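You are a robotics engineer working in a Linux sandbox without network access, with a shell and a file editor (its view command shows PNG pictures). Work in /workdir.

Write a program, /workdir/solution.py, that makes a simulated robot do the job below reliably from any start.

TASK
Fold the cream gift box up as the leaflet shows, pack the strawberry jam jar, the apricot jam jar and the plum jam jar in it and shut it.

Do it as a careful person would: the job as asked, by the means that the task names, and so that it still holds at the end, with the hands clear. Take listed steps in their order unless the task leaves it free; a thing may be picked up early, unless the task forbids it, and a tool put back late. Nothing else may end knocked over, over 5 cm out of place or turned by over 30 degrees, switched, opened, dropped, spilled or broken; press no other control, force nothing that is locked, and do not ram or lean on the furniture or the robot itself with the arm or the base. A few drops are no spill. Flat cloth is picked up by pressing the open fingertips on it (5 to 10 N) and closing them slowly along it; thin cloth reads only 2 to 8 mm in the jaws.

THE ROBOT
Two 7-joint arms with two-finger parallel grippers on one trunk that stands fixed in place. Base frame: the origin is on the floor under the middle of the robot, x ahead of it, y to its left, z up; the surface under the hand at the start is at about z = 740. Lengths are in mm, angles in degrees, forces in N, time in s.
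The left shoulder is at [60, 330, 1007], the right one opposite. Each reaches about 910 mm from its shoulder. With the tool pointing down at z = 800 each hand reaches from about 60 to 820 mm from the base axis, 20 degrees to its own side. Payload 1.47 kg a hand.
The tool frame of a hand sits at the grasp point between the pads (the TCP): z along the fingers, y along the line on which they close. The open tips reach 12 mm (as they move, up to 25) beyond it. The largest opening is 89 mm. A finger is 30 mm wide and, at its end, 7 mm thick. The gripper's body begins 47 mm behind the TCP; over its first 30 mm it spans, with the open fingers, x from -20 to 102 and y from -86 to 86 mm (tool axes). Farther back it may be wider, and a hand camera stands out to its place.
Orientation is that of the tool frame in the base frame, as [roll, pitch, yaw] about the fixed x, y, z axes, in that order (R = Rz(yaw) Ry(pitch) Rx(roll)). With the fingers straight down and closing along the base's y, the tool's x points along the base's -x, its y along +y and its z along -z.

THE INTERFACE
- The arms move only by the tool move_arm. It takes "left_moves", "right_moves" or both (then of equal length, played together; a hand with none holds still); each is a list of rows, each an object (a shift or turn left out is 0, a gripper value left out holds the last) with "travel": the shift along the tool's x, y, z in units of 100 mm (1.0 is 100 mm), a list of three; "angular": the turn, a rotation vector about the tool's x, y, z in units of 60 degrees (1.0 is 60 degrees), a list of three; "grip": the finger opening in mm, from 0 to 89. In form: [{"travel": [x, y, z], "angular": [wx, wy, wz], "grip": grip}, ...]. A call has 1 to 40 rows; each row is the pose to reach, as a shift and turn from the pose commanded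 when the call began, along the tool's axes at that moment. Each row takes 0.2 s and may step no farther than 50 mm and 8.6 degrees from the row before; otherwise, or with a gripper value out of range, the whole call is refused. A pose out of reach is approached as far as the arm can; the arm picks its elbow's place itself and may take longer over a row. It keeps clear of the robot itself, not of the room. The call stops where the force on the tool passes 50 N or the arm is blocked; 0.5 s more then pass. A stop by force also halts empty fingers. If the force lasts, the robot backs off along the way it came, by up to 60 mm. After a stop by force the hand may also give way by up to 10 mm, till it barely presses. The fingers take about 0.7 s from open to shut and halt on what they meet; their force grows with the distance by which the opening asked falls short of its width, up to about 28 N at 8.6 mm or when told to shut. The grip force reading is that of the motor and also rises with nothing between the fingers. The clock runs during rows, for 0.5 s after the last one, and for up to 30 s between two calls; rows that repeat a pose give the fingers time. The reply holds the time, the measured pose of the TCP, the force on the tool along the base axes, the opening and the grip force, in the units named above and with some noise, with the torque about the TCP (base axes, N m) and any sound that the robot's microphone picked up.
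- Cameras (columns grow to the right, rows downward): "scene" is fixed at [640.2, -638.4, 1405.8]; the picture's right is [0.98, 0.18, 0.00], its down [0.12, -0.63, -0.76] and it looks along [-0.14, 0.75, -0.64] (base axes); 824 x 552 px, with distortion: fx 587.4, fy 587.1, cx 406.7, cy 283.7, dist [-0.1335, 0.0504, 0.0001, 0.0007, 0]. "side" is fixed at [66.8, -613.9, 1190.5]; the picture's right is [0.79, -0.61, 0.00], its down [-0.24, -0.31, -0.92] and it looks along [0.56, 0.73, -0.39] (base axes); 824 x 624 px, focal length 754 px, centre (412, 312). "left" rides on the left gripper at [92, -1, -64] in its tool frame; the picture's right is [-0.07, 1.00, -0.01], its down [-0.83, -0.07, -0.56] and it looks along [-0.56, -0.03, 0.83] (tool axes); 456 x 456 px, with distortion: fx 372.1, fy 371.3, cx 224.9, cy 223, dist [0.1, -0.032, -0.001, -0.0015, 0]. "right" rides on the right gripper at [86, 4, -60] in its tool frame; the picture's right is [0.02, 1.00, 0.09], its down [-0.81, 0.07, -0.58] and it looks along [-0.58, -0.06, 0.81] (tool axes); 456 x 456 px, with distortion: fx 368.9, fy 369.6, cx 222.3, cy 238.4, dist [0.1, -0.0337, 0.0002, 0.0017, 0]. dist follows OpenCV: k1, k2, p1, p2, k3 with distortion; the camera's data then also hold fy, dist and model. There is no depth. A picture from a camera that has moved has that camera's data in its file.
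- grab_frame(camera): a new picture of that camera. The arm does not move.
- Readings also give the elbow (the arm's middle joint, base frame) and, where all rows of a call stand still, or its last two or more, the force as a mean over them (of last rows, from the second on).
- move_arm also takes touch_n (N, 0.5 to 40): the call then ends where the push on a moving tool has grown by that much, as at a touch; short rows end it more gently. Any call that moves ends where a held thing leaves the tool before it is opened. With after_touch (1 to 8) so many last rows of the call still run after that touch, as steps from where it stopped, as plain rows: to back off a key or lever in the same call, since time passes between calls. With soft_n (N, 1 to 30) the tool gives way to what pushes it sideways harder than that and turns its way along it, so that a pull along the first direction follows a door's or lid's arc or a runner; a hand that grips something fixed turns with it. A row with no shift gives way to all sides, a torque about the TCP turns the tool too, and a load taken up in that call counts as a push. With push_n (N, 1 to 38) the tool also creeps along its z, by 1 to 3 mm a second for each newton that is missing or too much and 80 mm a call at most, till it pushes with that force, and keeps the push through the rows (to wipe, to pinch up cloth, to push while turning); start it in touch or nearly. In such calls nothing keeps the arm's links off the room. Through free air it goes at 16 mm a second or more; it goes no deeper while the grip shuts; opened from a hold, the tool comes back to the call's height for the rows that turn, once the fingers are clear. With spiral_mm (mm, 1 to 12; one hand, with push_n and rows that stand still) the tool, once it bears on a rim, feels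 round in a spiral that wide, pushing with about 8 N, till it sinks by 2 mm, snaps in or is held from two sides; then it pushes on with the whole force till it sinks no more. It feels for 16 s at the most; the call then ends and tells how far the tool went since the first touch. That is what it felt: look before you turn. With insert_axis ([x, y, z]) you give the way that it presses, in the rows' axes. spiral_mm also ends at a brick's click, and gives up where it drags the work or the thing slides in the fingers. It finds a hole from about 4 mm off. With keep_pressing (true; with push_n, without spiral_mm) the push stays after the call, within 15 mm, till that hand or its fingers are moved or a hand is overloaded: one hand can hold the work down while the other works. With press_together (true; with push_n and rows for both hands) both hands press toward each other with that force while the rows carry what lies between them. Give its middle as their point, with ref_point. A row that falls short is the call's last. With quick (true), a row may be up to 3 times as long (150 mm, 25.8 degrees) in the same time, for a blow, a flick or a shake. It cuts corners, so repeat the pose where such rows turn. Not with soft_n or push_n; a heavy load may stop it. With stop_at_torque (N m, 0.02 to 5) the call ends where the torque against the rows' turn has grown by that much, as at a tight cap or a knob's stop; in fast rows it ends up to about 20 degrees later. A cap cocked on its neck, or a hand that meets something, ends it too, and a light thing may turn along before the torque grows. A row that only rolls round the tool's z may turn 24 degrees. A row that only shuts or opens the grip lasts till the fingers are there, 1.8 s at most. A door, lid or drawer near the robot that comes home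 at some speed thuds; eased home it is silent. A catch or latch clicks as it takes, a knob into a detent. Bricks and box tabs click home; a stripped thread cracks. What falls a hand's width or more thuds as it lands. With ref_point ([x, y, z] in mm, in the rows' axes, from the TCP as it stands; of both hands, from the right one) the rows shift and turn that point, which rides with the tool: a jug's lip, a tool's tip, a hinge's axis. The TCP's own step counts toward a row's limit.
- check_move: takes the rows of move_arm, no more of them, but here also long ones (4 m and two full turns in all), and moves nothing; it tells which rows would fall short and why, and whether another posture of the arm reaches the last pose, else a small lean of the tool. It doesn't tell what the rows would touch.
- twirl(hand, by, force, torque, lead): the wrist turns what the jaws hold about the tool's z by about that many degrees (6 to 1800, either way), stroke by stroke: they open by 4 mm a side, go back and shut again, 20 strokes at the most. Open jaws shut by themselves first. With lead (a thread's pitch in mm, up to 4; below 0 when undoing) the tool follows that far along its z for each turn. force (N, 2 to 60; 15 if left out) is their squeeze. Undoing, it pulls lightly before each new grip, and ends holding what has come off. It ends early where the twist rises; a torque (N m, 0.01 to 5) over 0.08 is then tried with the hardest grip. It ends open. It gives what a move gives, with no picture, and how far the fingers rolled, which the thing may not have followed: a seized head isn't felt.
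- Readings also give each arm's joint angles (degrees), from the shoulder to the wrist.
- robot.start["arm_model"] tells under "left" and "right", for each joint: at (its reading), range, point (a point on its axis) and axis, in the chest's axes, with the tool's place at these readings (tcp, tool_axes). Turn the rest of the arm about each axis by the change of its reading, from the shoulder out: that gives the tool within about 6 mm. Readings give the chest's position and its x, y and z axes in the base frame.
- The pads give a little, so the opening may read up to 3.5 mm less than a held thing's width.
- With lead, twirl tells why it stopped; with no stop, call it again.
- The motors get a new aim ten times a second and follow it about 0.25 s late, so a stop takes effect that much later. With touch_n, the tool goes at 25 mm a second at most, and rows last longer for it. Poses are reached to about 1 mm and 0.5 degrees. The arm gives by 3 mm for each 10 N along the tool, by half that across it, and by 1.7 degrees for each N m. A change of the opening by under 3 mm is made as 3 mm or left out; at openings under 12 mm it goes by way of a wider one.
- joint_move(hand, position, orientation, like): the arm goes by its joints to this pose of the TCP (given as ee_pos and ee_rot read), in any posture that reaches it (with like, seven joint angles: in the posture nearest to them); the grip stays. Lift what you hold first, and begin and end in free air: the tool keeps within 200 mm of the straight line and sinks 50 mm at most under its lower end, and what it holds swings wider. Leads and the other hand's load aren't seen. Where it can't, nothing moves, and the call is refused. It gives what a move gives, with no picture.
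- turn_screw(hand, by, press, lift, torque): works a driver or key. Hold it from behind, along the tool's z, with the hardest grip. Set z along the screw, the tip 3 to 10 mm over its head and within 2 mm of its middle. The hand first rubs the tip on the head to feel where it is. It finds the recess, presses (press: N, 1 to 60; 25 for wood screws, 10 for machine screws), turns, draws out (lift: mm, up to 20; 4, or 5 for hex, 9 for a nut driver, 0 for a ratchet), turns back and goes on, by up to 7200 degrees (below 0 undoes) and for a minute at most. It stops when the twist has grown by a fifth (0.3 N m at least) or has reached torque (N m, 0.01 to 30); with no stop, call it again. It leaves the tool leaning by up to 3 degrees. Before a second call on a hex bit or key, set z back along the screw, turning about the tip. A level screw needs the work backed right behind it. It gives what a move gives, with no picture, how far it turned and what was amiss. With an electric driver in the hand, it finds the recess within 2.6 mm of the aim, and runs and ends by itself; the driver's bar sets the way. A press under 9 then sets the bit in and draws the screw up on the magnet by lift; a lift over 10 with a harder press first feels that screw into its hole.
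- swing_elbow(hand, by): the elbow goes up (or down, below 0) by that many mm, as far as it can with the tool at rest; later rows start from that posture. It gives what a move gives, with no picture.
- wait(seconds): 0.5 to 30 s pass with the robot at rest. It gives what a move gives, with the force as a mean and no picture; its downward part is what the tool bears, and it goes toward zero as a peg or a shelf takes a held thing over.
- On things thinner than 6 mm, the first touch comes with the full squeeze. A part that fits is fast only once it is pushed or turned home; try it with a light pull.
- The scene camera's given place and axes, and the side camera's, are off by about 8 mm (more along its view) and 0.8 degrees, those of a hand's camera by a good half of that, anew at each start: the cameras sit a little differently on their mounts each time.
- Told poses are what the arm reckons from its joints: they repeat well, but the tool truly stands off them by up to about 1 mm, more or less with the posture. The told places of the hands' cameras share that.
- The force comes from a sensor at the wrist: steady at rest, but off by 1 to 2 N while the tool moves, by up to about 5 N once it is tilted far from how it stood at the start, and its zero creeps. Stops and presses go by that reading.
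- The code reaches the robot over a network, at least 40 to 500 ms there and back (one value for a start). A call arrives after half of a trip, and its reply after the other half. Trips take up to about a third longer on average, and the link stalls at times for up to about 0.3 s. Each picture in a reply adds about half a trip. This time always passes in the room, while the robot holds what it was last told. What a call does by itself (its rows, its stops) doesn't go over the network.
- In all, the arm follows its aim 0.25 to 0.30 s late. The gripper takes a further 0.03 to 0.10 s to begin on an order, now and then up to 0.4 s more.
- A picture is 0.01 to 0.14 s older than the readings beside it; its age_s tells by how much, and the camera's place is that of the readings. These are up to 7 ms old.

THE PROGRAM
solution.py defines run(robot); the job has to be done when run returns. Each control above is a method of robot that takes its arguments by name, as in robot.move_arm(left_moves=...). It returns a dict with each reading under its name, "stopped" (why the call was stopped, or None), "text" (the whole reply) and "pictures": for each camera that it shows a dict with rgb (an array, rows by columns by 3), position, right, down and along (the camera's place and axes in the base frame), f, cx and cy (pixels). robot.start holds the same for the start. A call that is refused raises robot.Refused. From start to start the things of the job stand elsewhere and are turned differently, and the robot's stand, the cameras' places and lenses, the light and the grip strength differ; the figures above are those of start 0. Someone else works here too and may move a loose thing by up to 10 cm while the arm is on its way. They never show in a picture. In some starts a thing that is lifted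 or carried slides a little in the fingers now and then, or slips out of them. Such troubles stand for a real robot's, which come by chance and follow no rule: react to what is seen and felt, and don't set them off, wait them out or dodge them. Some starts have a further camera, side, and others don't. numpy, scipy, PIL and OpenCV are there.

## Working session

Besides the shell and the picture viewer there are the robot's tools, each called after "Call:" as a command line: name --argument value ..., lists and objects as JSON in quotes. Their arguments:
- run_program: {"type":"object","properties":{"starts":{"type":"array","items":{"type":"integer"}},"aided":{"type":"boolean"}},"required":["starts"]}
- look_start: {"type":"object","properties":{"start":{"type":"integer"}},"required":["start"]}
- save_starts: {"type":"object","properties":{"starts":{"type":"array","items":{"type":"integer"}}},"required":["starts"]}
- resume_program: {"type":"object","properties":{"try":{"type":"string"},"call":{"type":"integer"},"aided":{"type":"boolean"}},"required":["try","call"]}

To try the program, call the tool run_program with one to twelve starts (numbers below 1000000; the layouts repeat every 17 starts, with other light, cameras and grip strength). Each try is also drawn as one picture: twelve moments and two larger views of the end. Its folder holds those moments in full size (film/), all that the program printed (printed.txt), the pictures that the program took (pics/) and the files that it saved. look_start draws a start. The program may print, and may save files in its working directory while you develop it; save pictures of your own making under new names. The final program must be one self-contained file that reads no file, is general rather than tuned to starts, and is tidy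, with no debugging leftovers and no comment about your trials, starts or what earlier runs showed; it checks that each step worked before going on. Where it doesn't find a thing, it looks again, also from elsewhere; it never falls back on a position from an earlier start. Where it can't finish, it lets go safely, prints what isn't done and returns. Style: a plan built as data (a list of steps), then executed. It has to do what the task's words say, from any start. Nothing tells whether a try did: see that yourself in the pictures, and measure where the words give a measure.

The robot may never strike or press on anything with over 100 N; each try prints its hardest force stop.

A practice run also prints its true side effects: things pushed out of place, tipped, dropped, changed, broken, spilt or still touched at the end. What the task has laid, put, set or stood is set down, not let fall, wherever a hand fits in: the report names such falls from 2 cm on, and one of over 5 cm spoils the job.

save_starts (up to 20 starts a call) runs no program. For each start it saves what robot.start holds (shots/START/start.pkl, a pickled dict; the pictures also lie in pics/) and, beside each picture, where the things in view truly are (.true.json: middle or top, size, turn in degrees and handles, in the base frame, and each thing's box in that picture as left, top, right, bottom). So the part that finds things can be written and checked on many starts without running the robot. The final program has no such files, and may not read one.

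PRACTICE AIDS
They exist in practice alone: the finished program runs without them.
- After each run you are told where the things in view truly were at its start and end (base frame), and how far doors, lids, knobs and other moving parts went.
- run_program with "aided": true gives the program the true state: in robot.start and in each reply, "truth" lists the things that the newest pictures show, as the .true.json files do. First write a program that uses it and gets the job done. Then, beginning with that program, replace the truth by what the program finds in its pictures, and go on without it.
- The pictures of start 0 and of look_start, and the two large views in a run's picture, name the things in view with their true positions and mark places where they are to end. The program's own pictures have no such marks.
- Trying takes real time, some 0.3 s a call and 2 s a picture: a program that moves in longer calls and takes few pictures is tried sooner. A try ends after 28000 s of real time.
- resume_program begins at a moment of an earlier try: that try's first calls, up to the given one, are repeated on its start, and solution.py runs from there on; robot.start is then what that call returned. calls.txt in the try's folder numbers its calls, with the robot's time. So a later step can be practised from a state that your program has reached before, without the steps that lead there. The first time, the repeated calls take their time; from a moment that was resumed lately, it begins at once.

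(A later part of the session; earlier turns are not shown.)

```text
truly, at the start (base frame, mm): cream gift box middle [464.0, -59.0, 748.0], turned -70.0 degrees; strawberry jam jar middle [569.0, 200.0, 767.0], turned 38.0 degrees; cream gift box inside top [468.0, -58.0, 749.0], turned -70.0 degrees; apricot jam jar middle [447.0, 229.0, 767.0], turned 104.0 degrees; plum jam jar middle [472.0, 292.0, 767.0], turned -53.0 degrees; cream gift box front wall middle [384.0, -88.0, 748.0], turned to 0.0 degrees (shut 90.0, open 0.0); cream gift box right outer wall middle [505.0, -174.0, 748.0], turned to -0.0 degrees (shut 90.0, open 0.0); cream gift box right front ear middle [424.0, -196.0, 748.0], turned to -0.0 degrees (shut 90.0, open 0.0); cream gift box right wall top middle [516.0, -205.0, 748.0], turned to 0.0 degrees (shut 90.0, open 0.0); cream gift box back wall middle [545.0, -30.0, 748.0], turned to -0.0 degrees (shut 90.0, open 0.0); cream gift box right back ear middle [582.0, -139.0, 748.0], turned to 0.0 degrees (shut 90.0, open 0.0); cream gift box right inner wall middle [527.0, -235.0, 748.0], turned to 0.0 degrees (shut 90.0, open 0.0); cream gift box left front ear middle [346.0, 20.0, 748.0], turned to -0.0 degrees (shut 90.0, open 0.0); cream gift box left outer wall middle [422.0, 56.0, 748.0], turned to -0.0 degrees (shut 90.0, open 0.0); cream gift box left back ear middle [504.0, 77.0, 748.0], turned to 0.0 degrees (shut 90.0, open 0.0); cream gift box left wall top middle [411.0, 86.0, 748.0], turned to 0.0 degrees (shut 90.0, open 0.0)
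truly, at the end (base frame, mm): cream gift box middle [454.0, -39.0, 748.0], turned -89.0 degrees; cream gift box right wall top middle [456.0, -129.0, 806.0], turned to 92.8 degrees (shut 90.0, open 0.0); cream gift box right front ear middle [424.0, -130.0, 776.0], turned to 89.5 degrees (shut 90.0, open 0.0); cream gift box right lid wing middle [457.0, -121.0, 783.0], turned to 90.4 degrees (shut 90.0, open 0.0); cream gift box right outer wall middle [456.0, -132.0, 777.0], turned to 89.5 degrees (shut 90.0, open 0.0); cream gift box right inner wall middle [456.0, -125.0, 777.0], turned to 86.5 degrees (shut 90.0, open 0.0); cream gift box left wall top middle [452.0, 51.0, 806.0], turned to 92.7 degrees (shut 90.0, open 0.0); cream gift box lid middle [455.0, -39.0, 804.0], turned to 91.4 degrees (shut 90.0, open 0.0); cream gift box front wall middle [398.0, -40.0, 777.0], turned to 89.2 degrees (shut 90.0, open 0.0); cream gift box tuck flap middle [401.0, -40.0, 776.0], turned to 88.1 degrees (shut 90.0, open 0.0); cream gift box left outer wall middle [452.0, 55.0, 777.0], turned to 89.5 degrees (shut 90.0, open 0.0); cream gift box left lid wing middle [453.0, 43.0, 783.0], turned to 89.6 degrees (shut 90.0, open 0.0); cream gift box left inner wall middle [452.0, 48.0, 777.0], turned to 86.6 degrees (shut 90.0, open 0.0); cream gift box back wall middle [510.0, -38.0, 777.0], turned to 90.8 degrees (shut 90.0, open 0.0); mixer handle middle [403.0, -406.0, 762.0], turned -15.0 degrees; thrust ring middle [487.0, -427.0, 751.0], turned -121.0 degrees
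truly, parts that move: cream gift box front wall turns from 90 (shut) to 0 (open) degrees: 0 at the start, 0 to 161.9 on the way, 89.2 at the end; cream gift box right outer wall turns from 90 (shut) to 0 (open) degrees: -0 at the start, -0.6 to 90.4 on the way, 89.5 at the end; cream gift box right front ear turns from 90 (shut) to 0 (open) degrees: -0 at the start, -75.4 to 161.1 on the way, 89.5 at the end; cream gift box right wall top turns from 90 (shut) to 0 (open) degrees: 0 at the start, 0 to 99.2 on the way, 92.8 at the end; cream gift box back wall turns from 90 (shut) to 0 (open) degrees: -0 at the start, -0 to 163.3 on the way, 90.8 at the end; cream gift box right back ear turns from 90 (shut) to 0 (open) degrees: 0 at the start, -78.8 to 156 on the way, 89.5 at the end; cream gift box right inner wall turns from 90 (shut) to 0 (open) degrees: 0 at the start, 0 to 109.6 on the way, 86.5 at the end; cream gift box left front ear turns from 90 (shut) to 0 (open) degrees: -0 at the start, -75.4 to 162.9 on the way, 89.5 at the end
The box is folded, packed and shut.

start 11912: the program ran to its end; ended at 1010 s after 738 calls; force stops 0; side effects: none; picture: runs/092_start11912/film.png
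truly, at the start (base frame, mm): cream gift box middle [526.0, 30.0, 741.0], turned -177.0 degrees; strawberry jam jar middle [663.0, 321.0, 758.0], turned 140.0 degrees; cream gift box inside top [526.0, 26.0, 742.0], turned -177.0 degrees; apricot jam jar middle [402.0, 418.0, 758.0], turned -166.0 degrees; plum jam jar middle [538.0, 278.0, 758.0], turned 30.0 degrees; cream gift box right back ear middle [416.0, -61.0, 741.0], turned to 0.0 degrees (shut 90.0, open 0.0); cream gift box back wall middle [531.0, -56.0, 741.0], turned to -0.0 degrees (shut 90.0, open 0.0); cream gift box right outer wall middle [404.0, 23.0, 741.0], turned to -0.0 degrees (shut 90.0, open 0.0); cream gift box right lid wing middle [432.0, -146.0, 741.0], turned to 0.0 degrees (shut 90.0, open 0.0); cream gift box lid middle [535.0, -139.0, 741.0], turned to -0.0 degrees (shut 90.0, open 0.0); cream gift box right wall top middle [372.0, 21.0, 741.0], turned to -0.0 degrees (shut 90.0, open 0.0); cream gift box right inner wall middle [340.0, 20.0, 741.0], turned to -0.0 degrees (shut 90.0, open 0.0); cream gift box right front ear middle [407.0, 108.0, 741.0], turned to -0.0 degrees (shut 90.0, open 0.0); cream gift box front wall middle [521.0, 115.0, 741.0], turned to 0.0 degrees (shut 90.0, open 0.0); cream gift box tuck flap middle [540.0, -220.0, 741.0], turned to -0.0 degrees (shut 90.0, open 0.0); cream gift box left back ear middle [645.0, -48.0, 741.0], turned to 0.0 degrees (shut 90.0, open 0.0)
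truly, at the end (base frame, mm): cream gift box middle [438.0, 54.0, 741.0], turned -88.0 degrees; cream gift box right wall top middle [440.0, -36.0, 798.0], turned to 92.7 degrees (shut 90.0, open 0.0); cream gift box right front ear middle [408.0, -37.0, 769.0], turned to 89.5 degrees (shut 90.0, open 0.0); cream gift box right lid wing middle [441.0, -28.0, 776.0], turned to 89.5 degrees (shut 90.0, open 0.0); cream gift box right outer wall middle [441.0, -39.0, 770.0], turned to 89.5 degrees (shut 90.0, open 0.0); cream gift box right inner wall middle [440.0, -32.0, 770.0], turned to 86.6 degrees (shut 90.0, open 0.0); cream gift box left wall top middle [435.0, 144.0, 798.0], turned to 92.8 degrees (shut 90.0, open 0.0); cream gift box lid middle [439.0, 54.0, 797.0], turned to 90.7 degrees (shut 90.0, open 0.0); cream gift box tuck flap middle [384.0, 53.0, 770.0], turned to 88.8 degrees (shut 90.0, open 0.0); cream gift box front wall middle [381.0, 53.0, 769.0], turned to 89.2 degrees (shut 90.0, open 0.0); cream gift box left outer wall middle [435.0, 148.0, 770.0], turned to 89.5 degrees (shut 90.0, open 0.0); cream gift box left lid wing middle [436.0, 137.0, 776.0], turned to 88.9 degrees (shut 90.0, open 0.0); cream gift box left inner wall middle [436.0, 141.0, 770.0], turned to 86.5 degrees (shut 90.0, open 0.0); cream gift box back wall middle [494.0, 56.0, 770.0], turned to 90.7 degrees (shut 90.0, open 0.0); mixer handle middle [387.0, -376.0, 757.0], turned -30.0 degrees; new cartridge middle [558.0, -302.0, 778.0], turned -134.0 degrees
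truly, parts that move: cream gift box right back ear turns from 90 (shut) to 0 (open) degrees: 0 at the start, -78.8 to 156.7 on the way, 89.5 at the end; cream gift box back wall turns from 90 (shut) to 0 (open) degrees: -0 at the start, -0 to 163.1 on the way, 90.7 at the end; cream gift box right outer wall turns from 90 (shut) to 0 (open) degrees: -0 at the start, -0 to 90.4 on the way, 89.5 at the end; cream gift box right lid wing turns from 90 (shut) to 0 (open) degrees: 0 at the start, -2.1 to 172 on the way, 89.5 at the end; cream gift box lid turns from 90 (shut) to 0 (open) degrees: -0 at the start, -1.7 to 90.7 on the way, 90.7 at the end; cream gift box right wall top turns from 90 (shut) to 0 (open) degrees: -0 at the start, -0 to 99.1 on the way, 92.7 at the end; cream gift box right inner wall turns from 90 (shut) to 0 (open) degrees: -0 at the start, -0 to 109.1 on the way, 86.6 at the end; cream gift box right front ear turns from 90 (shut) to 0 (open) degrees: -0 at the start, -76.2 to 158.2 on the way, 89.5 at the end
The box is folded, packed and shut.

start 13614: the program ran to its end; ended at 898 s after 646 calls; force stops 0; side effects: none; picture: runs/092_start13614/film.png
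truly, at the start (base frame, mm): cream gift box middle [606.0, -123.0, 739.0], turned -99.0 degrees; strawberry jam jar middle [602.0, 316.0, 755.0], turned -27.0 degrees; cream gift box inside top [609.0, -124.0, 740.0], turned -99.0 degrees; apricot jam jar middle [742.0, 116.0, 755.0], turned 26.0 degrees; plum jam jar middle [545.0, 191.0, 755.0], turned 169.0 degrees; cream gift box right front ear middle [504.0, -223.0, 739.0], turned to -0.0 degrees (shut 90.0, open 0.0); cream gift box front wall middle [521.0, -109.0, 739.0], turned to 0.0 degrees (shut 90.0, open 0.0); cream gift box right outer wall middle [586.0, -244.0, 739.0], turned to 0.2 degrees (shut 90.0, open 0.0); cream gift box right wall top middle [580.0, -276.0, 739.0], turned to 0.0 degrees (shut 90.0, open 0.0); cream gift box left front ear middle [541.0, 4.0, 739.0], turned to 0.0 degrees (shut 90.0, open 0.0); cream gift box right inner wall middle [575.0, -307.0, 739.0], turned to 0.0 degrees (shut 90.0, open 0.0); mixer handle middle [483.0, -421.0, 754.0], turned -6.0 degrees; cream gift box left outer wall middle [625.0, -2.0, 739.0], turned to -0.0 degrees (shut 90.0, open 0.0); cream gift box right back ear middle [670.0, -250.0, 739.0], turned to -0.0 degrees (shut 90.0, open 0.0); cream gift box back wall middle [690.0, -137.0, 739.0], turned to -0.0 degrees (shut 90.0, open 0.0); cream gift box left wall top middle [631.0, 30.0, 739.0], turned to 0.0 degrees (shut 90.0, open 0.0)
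truly, at the end (base frame, mm): cream gift box middle [513.0, 7.0, 739.0], turned -94.0 degrees; cream gift box right wall top middle [507.0, -83.0, 796.0], turned to 92.7 degrees (shut 90.0, open 0.0); cream gift box right front ear middle [475.0, -81.0, 767.0], turned to 89.5 degrees (shut 90.0, open 0.0); cream gift box right lid wing middle [508.0, -75.0, 773.0], turned to 89.0 degrees (shut 90.0, open 0.0); cream gift box right outer wall middle [507.0, -87.0, 768.0], turned to 89.5 degrees (shut 90.0, open 0.0); cream gift box right inner wall middle [507.0, -79.0, 768.0], turned to 86.6 degrees (shut 90.0, open 0.0); cream gift box lid middle [514.0, 7.0, 795.0], turned to 91.1 degrees (shut 90.0, open 0.0); cream gift box left wall top middle [519.0, 97.0, 796.0], turned to 92.8 degrees (shut 90.0, open 0.0); cream gift box front wall middle [456.0, 11.0, 767.0], turned to 89.2 degrees (shut 90.0, open 0.0); cream gift box tuck flap middle [459.0, 10.0, 767.0], turned to 88.5 degrees (shut 90.0, open 0.0); cream gift box left outer wall middle [519.0, 100.0, 768.0], turned to 89.5 degrees (shut 90.0, open 0.0); cream gift box left lid wing middle [519.0, 89.0, 773.0], turned to 89.3 degrees (shut 90.0, open 0.0); cream gift box left inner wall middle [519.0, 93.0, 768.0], turned to 86.5 degrees (shut 90.0, open 0.0); cream gift box back wall middle [569.0, 3.0, 768.0], turned to 90.9 degrees (shut 90.0, open 0.0); mixer handle middle [483.0, -421.0, 754.0], turned -6.0 degrees; new cartridge middle [678.0, -375.0, 776.0], turned -62.0 degrees
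truly, parts that move: cream gift box right front ear turns from 90 (shut) to 0 (open) degrees: -0 at the start, -75.7 to 158.9 on the way, 89.5 at the end; cream gift box front wall turns from 90 (shut) to 0 (open) degrees: 0 at the start, 0 to 161.9 on the way, 89.2 at the end; cream gift box right outer wall turns from 90 (shut) to 0 (open) degrees: 0.2 at the start, -0 to 90.4 on the way, 89.5 at the end; cream gift box right wall top turns from 90 (shut) to 0 (open) degrees: 0 at the start, 0 to 99.3 on the way, 92.7 at the end; cream gift box left front ear turns from 90 (shut) to 0 (open) degrees: 0 at the start, -75.7 to 160.9 on the way, 89.5 at the end; cream gift box right inner wall turns from 90 (shut) to 0 (open) degrees: 0 at the start, 0 to 110.2 on the way, 86.6 at the end; cream gift box left outer wall turns from 90 (shut) to 0 (open) degrees: -0 at the start, -0 to 90.4 on the way, 89.5 at the end; cream gift box right back ear turns from 90 (shut) to 0 (open) degrees: -0 at the start, -78.8 to 155.4 on the way, 89.5 at the end
The box is folded, packed and shut.

start 15315: the program ran to its end; ended at 982 s after 687 calls; force stops 0; side effects: none; picture: runs/092_start15315/film.png
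truly, at the start (base frame, mm): cream gift box middle [621.0, -327.0, 749.0], turned -48.0 degrees; strawberry jam jar middle [742.0, -80.0, 768.0], turned -108.0 degrees; cream gift box inside top [624.0, -324.0, 751.0], turned -48.0 degrees; apricot jam jar middle [635.0, -74.0, 768.0], turned -92.0 degrees; plum jam jar middle [798.0, -28.0, 768.0], turned -14.0 degrees; cream gift box front wall middle [558.0, -384.0, 749.0], turned to 0.0 degrees (shut 90.0, open 0.0); cartridge middle [488.0, -605.0, 787.0], turned -138.0 degrees; new cartridge middle [419.0, -592.0, 787.0], turned -144.0 degrees; cream gift box left front ear middle [481.0, -299.0, 749.0], turned to -0.0 degrees (shut 90.0, open 0.0); cream gift box right front ear middle [636.0, -469.0, 749.0], turned to -0.0 degrees (shut 90.0, open 0.0); mixer handle middle [287.0, -464.0, 766.0], turned -42.0 degrees; cream gift box left outer wall middle [538.0, -236.0, 749.0], turned to -0.0 degrees (shut 90.0, open 0.0); cream gift box right outer wall middle [703.0, -418.0, 749.0], turned to -0.0 degrees (shut 90.0, open 0.0); cream gift box left wall top middle [516.0, -212.0, 749.0], turned to 0.0 degrees (shut 90.0, open 0.0); thrust ring middle [309.0, -598.0, 753.0], turned -144.0 degrees; cream gift box right wall top middle [725.0, -441.0, 749.0], turned to 0.0 degrees (shut 90.0, open 0.0)
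truly, at the end (base frame, mm): cream gift box middle [554.0, -261.0, 749.0], turned -84.0 degrees; cream gift box right wall top middle [563.0, -351.0, 807.0], turned to 92.7 degrees (shut 90.0, open 0.0); cream gift box right front ear middle [531.0, -354.0, 777.0], turned to 89.5 degrees (shut 90.0, open 0.0); cream gift box right lid wing middle [563.0, -343.0, 784.0], turned to 89.2 degrees (shut 90.0, open 0.0); cream gift box right outer wall middle [563.0, -354.0, 779.0], turned to 89.5 degrees (shut 90.0, open 0.0); cream gift box right inner wall middle [563.0, -347.0, 779.0], turned to 86.6 degrees (shut 90.0, open 0.0); cream gift box left wall top middle [545.0, -171.0, 807.0], turned to 92.4 degrees (shut 90.0, open 0.0); cream gift box lid middle [555.0, -261.0, 805.0], turned to 91.1 degrees (shut 90.0, open 0.0); cream gift box front wall middle [497.0, -267.0, 778.0], turned to 89.2 degrees (shut 90.0, open 0.0); cream gift box tuck flap middle [500.0, -267.0, 778.0], turned to 88.4 degrees (shut 90.0, open 0.0); cream gift box left outer wall middle [544.0, -168.0, 779.0], turned to 89.5 degrees (shut 90.0, open 0.0); cream gift box left lid wing middle [546.0, -179.0, 784.0], turned to 89.1 degrees (shut 90.0, open 0.0); cream gift box left inner wall middle [545.0, -175.0, 779.0], turned to 86.9 degrees (shut 90.0, open 0.0); cream gift box back wall middle [610.0, -255.0, 779.0], turned to 90.9 degrees (shut 90.0, open 0.0); mixer handle middle [287.0, -464.0, 766.0], turned -42.0 degrees; cartridge middle [488.0, -605.0, 787.0], turned -138.0 degrees
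truly, parts that move: cream gift box front wall turns from 90 (shut) to 0 (open) degrees: 0 at the start, 0 to 161.8 on the way, 89.2 at the end; cream gift box left front ear turns from 90 (shut) to 0 (open) degrees: -0 at the start, -75 to 159.9 on the way, 89.5 at the end; cream gift box right front ear turns from 90 (shut) to 0 (open) degrees: -0 at the start, -75 to 159.5 on the way, 89.5 at the end; cream gift box left outer wall turns from 90 (shut) to 0 (open) degrees: -0 at the start, -0.1 to 90.4 on the way, 89.5 at the end; cream gift box right outer wall turns from 90 (shut) to 0 (open) degrees: -0 at the start, -1.8 to 90.4 on the way, 89.5 at the end; cream gift box left wall top turns from 90 (shut) to 0 (open) degrees: 0 at the start, -0.3 to 94 on the way, 92.4 at the end; cream gift box right wall top turns from 90 (shut) to 0 (open) degrees: 0 at the start, 0 to 99.1 on the way, 92.7 at the end; cream gift box left inner wall turns from 90 (shut) to 0 (open) degrees: 0 at the start, 0 to 111 on the way, 86.9 at the end
The box is folded, packed and shut.

start 17013: the program ran to its end; ended at 1271 s after 764 calls; force stops 0; side effects: none; picture: runs/092_start17013/film.png
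truly, at the start (base frame, mm): cream gift box middle [326.0, -33.0, 750.0], turned -102.0 degrees; strawberry jam jar middle [362.0, 363.0, 768.0], turned -145.0 degrees; cream gift box inside top [330.0, -33.0, 752.0], turned -102.0 degrees; apricot jam jar middle [420.0, 300.0, 768.0], turned 34.0 degrees; plum jam jar middle [537.0, 166.0, 768.0], turned -91.0 degrees; cream gift box tuck flap middle [570.0, -87.0, 750.0], turned to -0.0 degrees (shut 90.0, open 0.0); cream gift box lid middle [491.0, -69.0, 750.0], turned to -0.0 degrees (shut 90.0, open 0.0); cream gift box right lid wing middle [470.0, -170.0, 750.0], turned to 0.0 degrees (shut 90.0, open 0.0); cream gift box left lid wing middle [515.0, 31.0, 750.0], turned to 0.0 degrees (shut 90.0, open 0.0); gift box leaflet middle [780.0, -57.0, 881.0], turned -93.0 degrees; cream gift box back wall middle [410.0, -51.0, 750.0], turned to -0.0 degrees (shut 90.0, open 0.0); cream gift box right back ear middle [383.0, -163.0, 750.0], turned to 0.0 degrees (shut 90.0, open 0.0); cream gift box left back ear middle [433.0, 61.0, 750.0], turned to 0.0 degrees (shut 90.0, open 0.0); new cartridge middle [456.0, -343.0, 787.0], turned -60.0 degrees; cream gift box right outer wall middle [300.0, -152.0, 750.0], turned to -0.0 degrees (shut 90.0, open 0.0); cream gift box left outer wall middle [353.0, 87.0, 750.0], turned to -0.0 degrees (shut 90.0, open 0.0)
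truly, at the end (base frame, mm): cream gift box middle [410.0, 28.0, 750.0], turned -89.0 degrees; cream gift box right wall top middle [412.0, -63.0, 808.0], turned to 92.7 degrees (shut 90.0, open 0.0); cream gift box right front ear middle [380.0, -63.0, 778.0], turned to 89.5 degrees (shut 90.0, open 0.0); cream gift box right lid wing middle [413.0, -55.0, 785.0], turned to 89.3 degrees (shut 90.0, open 0.0); cream gift box right outer wall middle [412.0, -66.0, 779.0], turned to 89.5 degrees (shut 90.0, open 0.0); cream gift box right inner wall middle [412.0, -59.0, 779.0], turned to 86.6 degrees (shut 90.0, open 0.0); cream gift box left wall top middle [408.0, 118.0, 808.0], turned to 92.7 degrees (shut 90.0, open 0.0); cream gift box lid middle [411.0, 28.0, 806.0], turned to 91.1 degrees (shut 90.0, open 0.0); cream gift box front wall middle [353.0, 26.0, 779.0], turned to 89.2 degrees (shut 90.0, open 0.0); cream gift box tuck flap middle [356.0, 26.0, 779.0], turned to 88.4 degrees (shut 90.0, open 0.0); cream gift box left outer wall middle [408.0, 121.0, 779.0], turned to 89.5 degrees (shut 90.0, open 0.0); cream gift box left lid wing middle [409.0, 109.0, 785.0], turned to 90.4 degrees (shut 90.0, open 0.0); cream gift box left inner wall middle [408.0, 114.0, 779.0], turned to 86.5 degrees (shut 90.0, open 0.0); cream gift box back wall middle [466.0, 29.0, 779.0], turned to 90.7 degrees (shut 90.0, open 0.0); new cartridge middle [456.0, -343.0, 787.0], turned -60.0 degrees; cartridge middle [512.0, -375.0, 787.0], turned -97.0 degrees
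truly, parts that move: cream gift box tuck flap turns from 90 (shut) to 0 (open) degrees: -0 at the start, -1.3 to 109 on the way, 88.4 at the end; cream gift box lid turns from 90 (shut) to 0 (open) degrees: -0 at the start, -2.3 to 91.1 on the way, 91.1 at the end; cream gift box right lid wing turns from 90 (shut) to 0 (open) degrees: 0 at the start, -2.2 to 170.4 on the way, 89.3 at the end; cream gift box left lid wing turns from 90 (shut) to 0 (open) degrees: 0 at the start, 0 to 172 on the way, 90.4 at the end; cream gift box back wall turns from 90 (shut) to 0 (open) degrees: -0 at the start, -0 to 163.1 on the way, 90.7 at the end; cream gift box right back ear turns from 90 (shut) to 0 (open) degrees: 0 at the start, -78.8 to 155.7 on the way, 89.5 at the end; cream gift box left back ear turns from 90 (shut) to 0 (open) degrees: 0 at the start, -78.8 to 155.7 on the way, 89.5 at the end; cream gift box right outer wall turns from 90 (shut) to 0 (open) degrees: -0 at the start, -0 to 90.4 on the way, 89.5 at the end
Could not fold the left back ear in: stopped in row 4 (left hand): the arm was blocked; the commanded pose is now the measured one.
The box is folded, packed and shut.
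```

```bash
cd /workdir && for d in runs/092_*; do echo "== $d"; cat $d/printed.txt | cut -c1-220; done
```

```text
== runs/092_start10211
The box is folded, packed and shut.
== runs/092_start11912
The box is folded, packed and shut.
== runs/092_start13614
The box is folded, packed and shut.
== runs/092_start15315
The box is folded, packed and shut.
== runs/092_start1701
The box is folded, packed and shut.
== runs/092_start17013
Could not fold the left back ear in: stopped in row 4 (left hand): the arm was blocked; the commanded pose is now the measured one.
The box is folded, packed and shut.
== runs/092_start3402
The box is folded, packed and shut.
== runs/092_start5107
Could not set aside the jars that are in the way: the jar slipped out of the fingers.
Could not set aside the jars that are in the way: a jar is no longer to be seen.
Could not set aside the jars that are in the way: a jar is no longer to be seen.
Could not set aside the jars that are in the way: a jar is no longer to be seen.
Could not set aside the jars that are in the way: a jar is no longer to be seen.
Could not set aside the jars that are in the way: a jar is no longer to be seen.
Not done: set aside the jars that are in the way; slide the blank to the work place; measure the blank closely; hold the base down; bend the right back ear up; raise the back wall; bend the right front ear up; raise the 
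== runs/092_start6809
The box is folded, packed and shut.
== runs/092_start8510
The box is folded, packed and shut.
```

```bash
cd /workdir && ls runs/092_start5107 && cat runs/092_start5107/printed.txt && head -80 runs/092_start5107/calls.txt && ls runs/092_start5107/pics | head -80
```

```text
calls.txt
film
film.png
pics
printed.txt
solution.py
Could not set aside the jars that are in the way: the jar slipped out of the fingers.
Could not set aside the jars that are in the way: a jar is no longer to be seen.
Could not set aside the jars that are in the way: a jar is no longer to be seen.
Could not set aside the jars that are in the way: a jar is no longer to be seen.
Could not set aside the jars that are in the way: a jar is no longer to be seen.
Could not set aside the jars that are in the way: a jar is no longer to be seen.
Not done: set aside the jars that are in the way; slide the blank to the work place; measure the blank closely; hold the base down; bend the right back ear up; raise the back wall; bend the right front ear up; raise the front wall; hold the left side down; fold the back wall upright; fold the front wall upright; hold the base between the walls; let go of the left side; fold the left front ear in; fold the left back ear in; bend the left side up; raise the left side; roll the left inner wall in; hold the left wall; let go of the base; fold the right front ear in; fold the right back ear in; bend the right side up; raise the right side; roll the right inner wall in; let go of the left wall; press the left wall home; pack the first jar; pack the second jar; pack the third jar; turn the box into reach; bend the lid's wings; fold the right wing in; fold the left wing in; back the box; bend the tuck flap; shut the lid; take the hands away.
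1 1.3 s wait
2 1.8 s grab_frame
3 2.6 s grab_frame
4 3.4 s grab_frame
5 4.2 s grab_frame
6 6.1 s joint_move
7 7.9 s joint_move
8 10.4 s move_arm
9 11.9 s joint_move
10 14.3 s move_arm
11 16.8 s move_arm
12 18.3 s wait
13 18.8 s grab_frame
14 19.6 s grab_frame
15 21.4 s move_arm
16 22.8 s move_arm
17 24.3 s move_arm
18 25.8 s wait
19 26.3 s grab_frame
20 27.1 s grab_frame
21 29.0 s move_arm
22 30.6 s move_arm
23 32.3 s move_arm
24 33.8 s wait
25 34.4 s grab_frame
26 35.1 s grab_frame
27 36.9 s wait
28 37.4 s grab_frame
29 38.2 s grab_frame
30 56.3 s move_arm
31 59.0 s move_arm
32 63.0 s move_arm
33 65.4 s move_arm
34 72.0 s joint_move
35 73.7 s move_arm
36 75.3 s move_arm
37 76.9 s joint_move
38 78.8 s move_arm
39 80.3 s wait
40 80.8 s grab_frame
41 82.8 s joint_move
42 84.3 s move_arm
43 85.8 s move_arm
44 87.2 s move_arm
45 88.8 s wait
46 89.3 s grab_frame
47 90.8 s move_arm
48 93.1 s move_arm
49 95.3 s move_arm
50 96.8 s move_arm
51 98.3 s joint_move
52 100.8 s move_arm
53 102.7 s move_arm
54 105.0 s move_arm
55 106.6 s joint_move
56 110.4 s move_arm
57 112.0 s joint_move
58 114.1 s move_arm
59 115.7 s move_arm
60 117.2 s wait
61 117.8 s grab_frame
62 118.5 s grab_frame
63 119.3 s grab_frame
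64 120.1 s grab_frame
65 123.6 s move_arm
66 126.2 s move_arm
67 128.8 s move_arm
68 130.4 s wait
69 130.9 s grab_frame
70 133.1 s move_arm
71 134.6 s wait
72 135.1 s grab_frame
73 136.7 s move_arm
74 138.9 s move_arm
75 141.2 s move_arm
76 142.6 s move_arm
77 144.2 s joint_move
78 146.9 s move_arm
79 148.4 s move_arm
80 150.8 s move_arm
000_left.json
000_left.png
000_right.json
000_right.png
000_scene.json
000_scene.png
000_side.json
000_side.png
002_scene.json
002_scene.png
003_right.json
003_right.png
004_left.json
004_left.png
005_side.json
005_side.png
015_left.json
015_left.png
016_right.json
016_right.png
023_left.json
023_left.png
024_right.json
024_right.png
030_left.json
030_left.png
031_right.json
031_right.png
033_scene.json
033_scene.png
034_side.json
034_side.png
049_left.json
049_left.png
056_left.json
056_left.png
076_scene.json
076_scene.png
077_right.json
077_right.png
078_left.json
078_left.png
079_side.json
079_side.png
085_left.json
085_left.png
089_left.json
089_left.png
110_left.json
110_left.png
116_scene.json
116_scene.png
117_right.json
117_right.png
118_left.json
118_left.png
119_side.json
119_side.png
125_left.json
125_left.png
126_right.json
126_right.png
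131_left.json
131_left.png
132_right.json
132_right.png
139_left.json
139_left.png
140_right.json
140_right.png
143_scene.json
143_scene.png
144_side.json
144_side.png
147_left.json
147_left.png
148_right.json
148_right.png
152_left.json
152_left.png
```

View /workdir/runs/092_start5107/film.png

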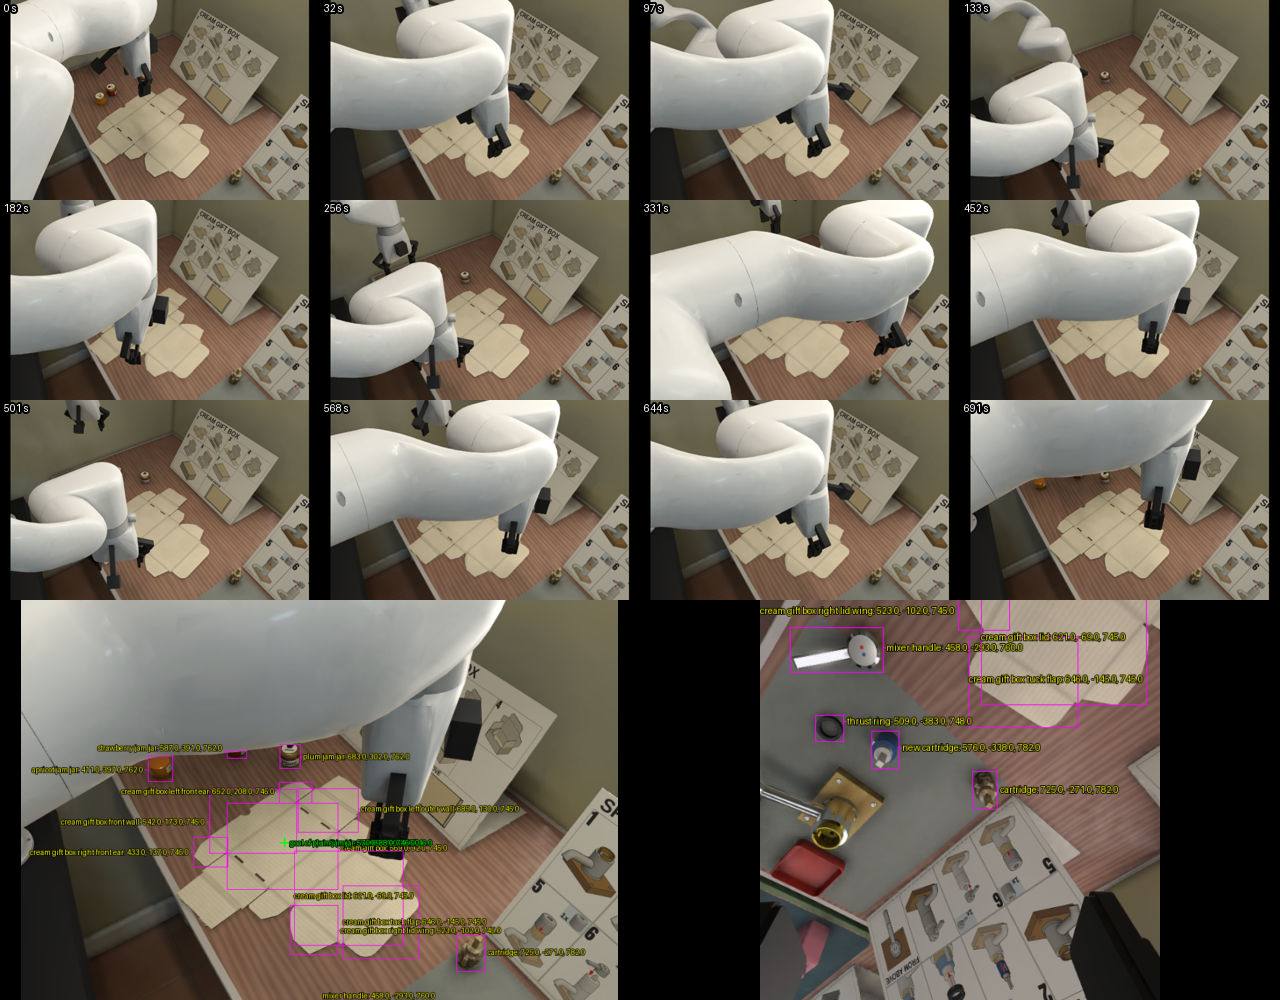

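```bash
cd /workdir && cat src/f_jars.py
```

```text
# ---------------------------------------------------------------- steps: the jars

GRIP_DEPTH = 13
CARRY_HEIGHT = 18

Grip = namedtuple("Grip", "reach lean roll turns")
Grip.__doc__ = "A way to hold a jar: how far it reaches, and from which sides, counted round from the shoulder's."
PACKING_GRIP = Grip(745, 20, 0, range(25, 326, 5))
STRETCHED_GRIP = Grip(820, 37, 180, [*range(-60, -14, 5), *range(15, 61, 5)])


class Carry:
    """One jar on its way from the table to another place."""

    def __init__(self, job, jar):
        self.job, self.rig, self.jar = job, job.rig, jar
        self.hand = RIGHT if job.work_place.from_base(jar.origin)[0] > 0 else LEFT
        if np.linalg.norm((jar.origin - job.rig.arms[self.hand].shoulder)[:2]) > STRETCHED_GRIP.reach + 35:
            self.hand = job.nearer_hand(jar.origin)
        self.arm, self.width, self.grip = job.rig.arms[self.hand], jar["width"], PACKING_GRIP

    def distance(self, points):
        return np.linalg.norm((points - self.arm.shoulder)[..., :2], axis=-1)

    def prepare_for(self, lid):
        if self.distance(lid) > self.grip.reach:
            self.grip = STRETCHED_GRIP

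    def free_spot(self, room, reach):
        """The best spot near the jar to stand it, by the room that it leaves there."""
        table, spots = self.job.table, level_grid(self.jar.origin, 400, 8).reshape(-1, 3)
        others = cKDTree([other.origin for other in self.job.jars + self.job.packed if other is not self.jar])
        distance = self.distance(spots)
        lacking = [45 - room(spots), 100 - table.clearance(spots), 50 - table.depth(spots), 85 - others.query(spots)[0],
                   distance - reach, (distance - PACKING_GRIP.reach + 25) / 4, 420 - distance]
        cost = excess(np.transpose(lacking)) + np.linalg.norm(spots - self.jar.origin, axis=1)
        return spots[cost.argmin()].astype(float)

    def pose(self, lid, azimuth, height, opening):
        """The hand at a height above its grip on a jar with its lid at that place."""
        point, axes = lid + (height - GRIP_DEPTH) * EZ, lean(down(azimuth + self.grip.roll), azimuth, self.grip.lean)
        return self.arm.reaching(Pose(point - (finger_reach(self.width) - 3) * axes[:, 2], axes, opening), point)

    def best_azimuth(self, lid):
        """The side from which the fingers miss the other jars and the arm stands well."""
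        job = self.job
        if job.rolled and self.grip is PACKING_GRIP and np.all(np.abs(job.box.from_base(lid))[:2] < (160, 90)):
            return job.box["yaw"] - 90
        others = cKDTree([jar.origin for jar in job.jars + job.packed if jar is not self.jar])

        def azimuth(turn):
            return azimuth_of(self.arm.shoulder - lid) - SIGN[self.hand] * turn

        def cost(turn):
            back = sind(self.grip.lean) * heading(azimuth(turn))
            fingers = [lid + side * heading(azimuth(turn) + 90) + up * back for side in (36, -36) for up in (0, 20)]
            wrist = lid + HAND_LENGTH * back
            lacking = vec(4 * (48 - others.query(fingers)[0].min()), self.distance(wrist) - EASY_REACH,
                          (400 - self.distance(wrist)) / 3, 70 - job.table.clearance(wrist))
            return excess(lacking) + abs(turn - 45) / 4

        return azimuth(min(self.grip.turns, key=cost))

    def go(self, poses, **options):
        """Follow the poses. With touch_n, returns whether something was touched."""
        stopped = self.rig.move({self.hand: poses}, loaded=self.job.carry is self, **options)
        self.check_hold()
        if stopped and "touch_n" not in options:
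            raise Setback(stopped)
        return bool(stopped)

    def bring(self, lid, azimuth):
        try:
            self.job.travel({self.hand: self.pose(lid, azimuth, CARRY_HEIGHT, 0)}, self.jar)
        finally:
            self.check_hold()

    def update(self, jar):
        self.job.jars[self.job.jars.index(self.jar)] = self.jar = jar

    def holds(self):
        return self.rig.pose(self.hand).opening > 0.75 * self.width

    def approach(self):
        """Come down over the jar, looking at each height whether it still stands there."""
        heights = [150, 40]
        for _ in range(9):
            self.prepare_for(self.jar.origin)
            azimuth, high = self.best_azimuth(self.jar.origin), heights[0] > 200
            self.job.travel({self.hand: self.pose(self.jar.origin, azimuth, heights[0], self.width + 20)})
            seen = self.job.find_jar_again(self.jar, self.job.look(None if high else [self.hand]))
            if seen is None and not high:
                heights = [260, 150, 40] if heights[0] == 150 else [150, 40]
                continue
            seen = seen or self.search()
            moved = np.linalg.norm(seen.origin - self.jar.origin)
            self.update(seen)
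            heights = heights[1:] if moved < 12 else [150, 40]
            if not heights:
                return azimuth
        raise Setback("a jar does not stay in view")

    def search(self):
        views = []
        for stops in SURVEYS:
            views += self.job.look_around(stops)
            seen = self.job.find_jar_again(self.jar, views, TABLE_REACH)
            if seen:
                return seen
        raise Setback("a jar is no longer to be seen")

    def pick(self):
        azimuth, lid = self.approach(), self.jar.origin
        self.go([self.pose(lid, azimuth, 27, self.width + 20)])
        blocked = self.go([self.pose(lid, azimuth, 0, self.width + 20)], step=5, touch_n=6)
        if not blocked:
            self.go([self.pose(lid, azimuth, 0, 0)])
        if blocked or not self.holds():
            raise Setback("the fingers missed the jar")
        self.width, self.job.carry = self.rig.pose(self.hand).opening + 1.3, self
        self.go([self.pose(lid, azimuth, height, 0) for height in (8, CARRY_HEIGHT)], step=20)

    def check_hold(self):
        if self.job.carry is self and not self.holds():
            x, y, _ = self.rig.pose(self.hand).position
            self.update(self.jar.changed({"x": x, "y": y}))
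            self.job.carry = None
            raise Setback("the jar slipped out of the fingers")

    def set_down(self, lid, azimuth):
        self.go([self.pose(lid, azimuth, 12, 0)], step=20, rest=1)
        self.go([self.pose(lid, azimuth, -6, 0)], step=2, touch_n=2)
        self.job.carry = None
        self.update(self.jar.changed(dict(zip("xyz", lid))))
        self.go([self.rig.aim[self.hand]._replace(opening=self.width + 6)], rest=1)
        self.go([self.pose(lid, azimuth, 30, self.width + 6)], step=15)

    def set_aside(self, lid):
        azimuth = self.best_azimuth(lid)
        self.bring(lid, azimuth)
        self.set_down(lid, azimuth)
        self.go([self.pose(lid, azimuth, 170, self.width + 6)])

    def set_in_box(self, spot):
        """Bring the jar low over the table to the box's side, see where the box is and lift the jar over the wall."""
        job, side = self.job, SIGN[self.hand]
        gate, turned_in = job.box.to_base((210 * side, -5, JAR_HEIGHT)), job.box["yaw"] - 90 - 40 * side
        self.bring(gate, turned_in)
        job.locate(job.look())
        self.check_hold()
        lid, azimuth = job.box.to_base((*spot, self.jar["z"] - job.box["z"] + CARD)), job.box["yaw"] - 90
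        wall, before = job.box.to_base((125 * side, -12, JAR_HEIGHT)), lid - 15 * job.box.axes[:, 1]
        self.go([self.pose(gate, turned_in, 45, 0), self.pose(wall, azimuth - 10 * side, 76, 0),
                 self.pose(before, azimuth, 73, 0), self.pose(lid, azimuth, 50, 0)], step=30)
        self.set_down(lid, azimuth)
        opening, away = self.width + 6, job.box.to_base((170 * side, -12, JAR_HEIGHT))
        self.go([self.pose(before, azimuth, 60, opening)])
        job.travel({self.hand: self.pose(away, azimuth - 25 * side, 75, opening)})
        self.check_packed()

    def check_packed(self):
        job = self.job
        Hands(job, self.hand).view_from_above()
        self.update(job.find_jar_again(self.jar, job.look()) or self.search())
        if np.any(np.abs(job.box.from_base(self.jar.origin)[:2]) > (SIDE_HINGE, HALF_DEPTH)):
            raise Setback("the jar does not stand in the box")
        job.jars.remove(self.jar)
        job.packed.append(self.jar)


def clear_jars(hands):
    """Set aside the jars that stand in the way."""
    job = hands.job

    def room(points):
        return room_to_spare(job, points)

    for _ in range(5):
        spare = room(np.array([jar.origin for jar in job.jars]))
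        if spare.min() > 25 and not job.carry:
            return
        carry = job.carry or Carry(job, job.jars[spare.argmin()])
        if not job.carry:
            carry.prepare_for(carry.free_spot(room, STRETCHED_GRIP.reach))
            carry.pick()
        carry.set_aside(carry.free_spot(room, carry.grip.reach))


def pack_jar(hands, spot):
    """Stand the nearest jar in the box. One that takes a stretch to reach is brought nearer first."""
    job = hands.job
    for _ in range(3):
        if not job.carry:
            Carry(job, min(job.jars, key=lambda jar: np.linalg.norm(jar.origin - job.box.origin))).pick()
        if job.carry.grip is PACKING_GRIP:
            job.carry.set_in_box(spot)
            return
        walls = cKDTree(job.box.surface()[:, :2])
        job.carry.set_aside(job.carry.free_spot(lambda points: walls.query(points[:, :2])[0] - 50, EASY_REACH + 10))
    raise Setback("the jar stays out of reach")
```

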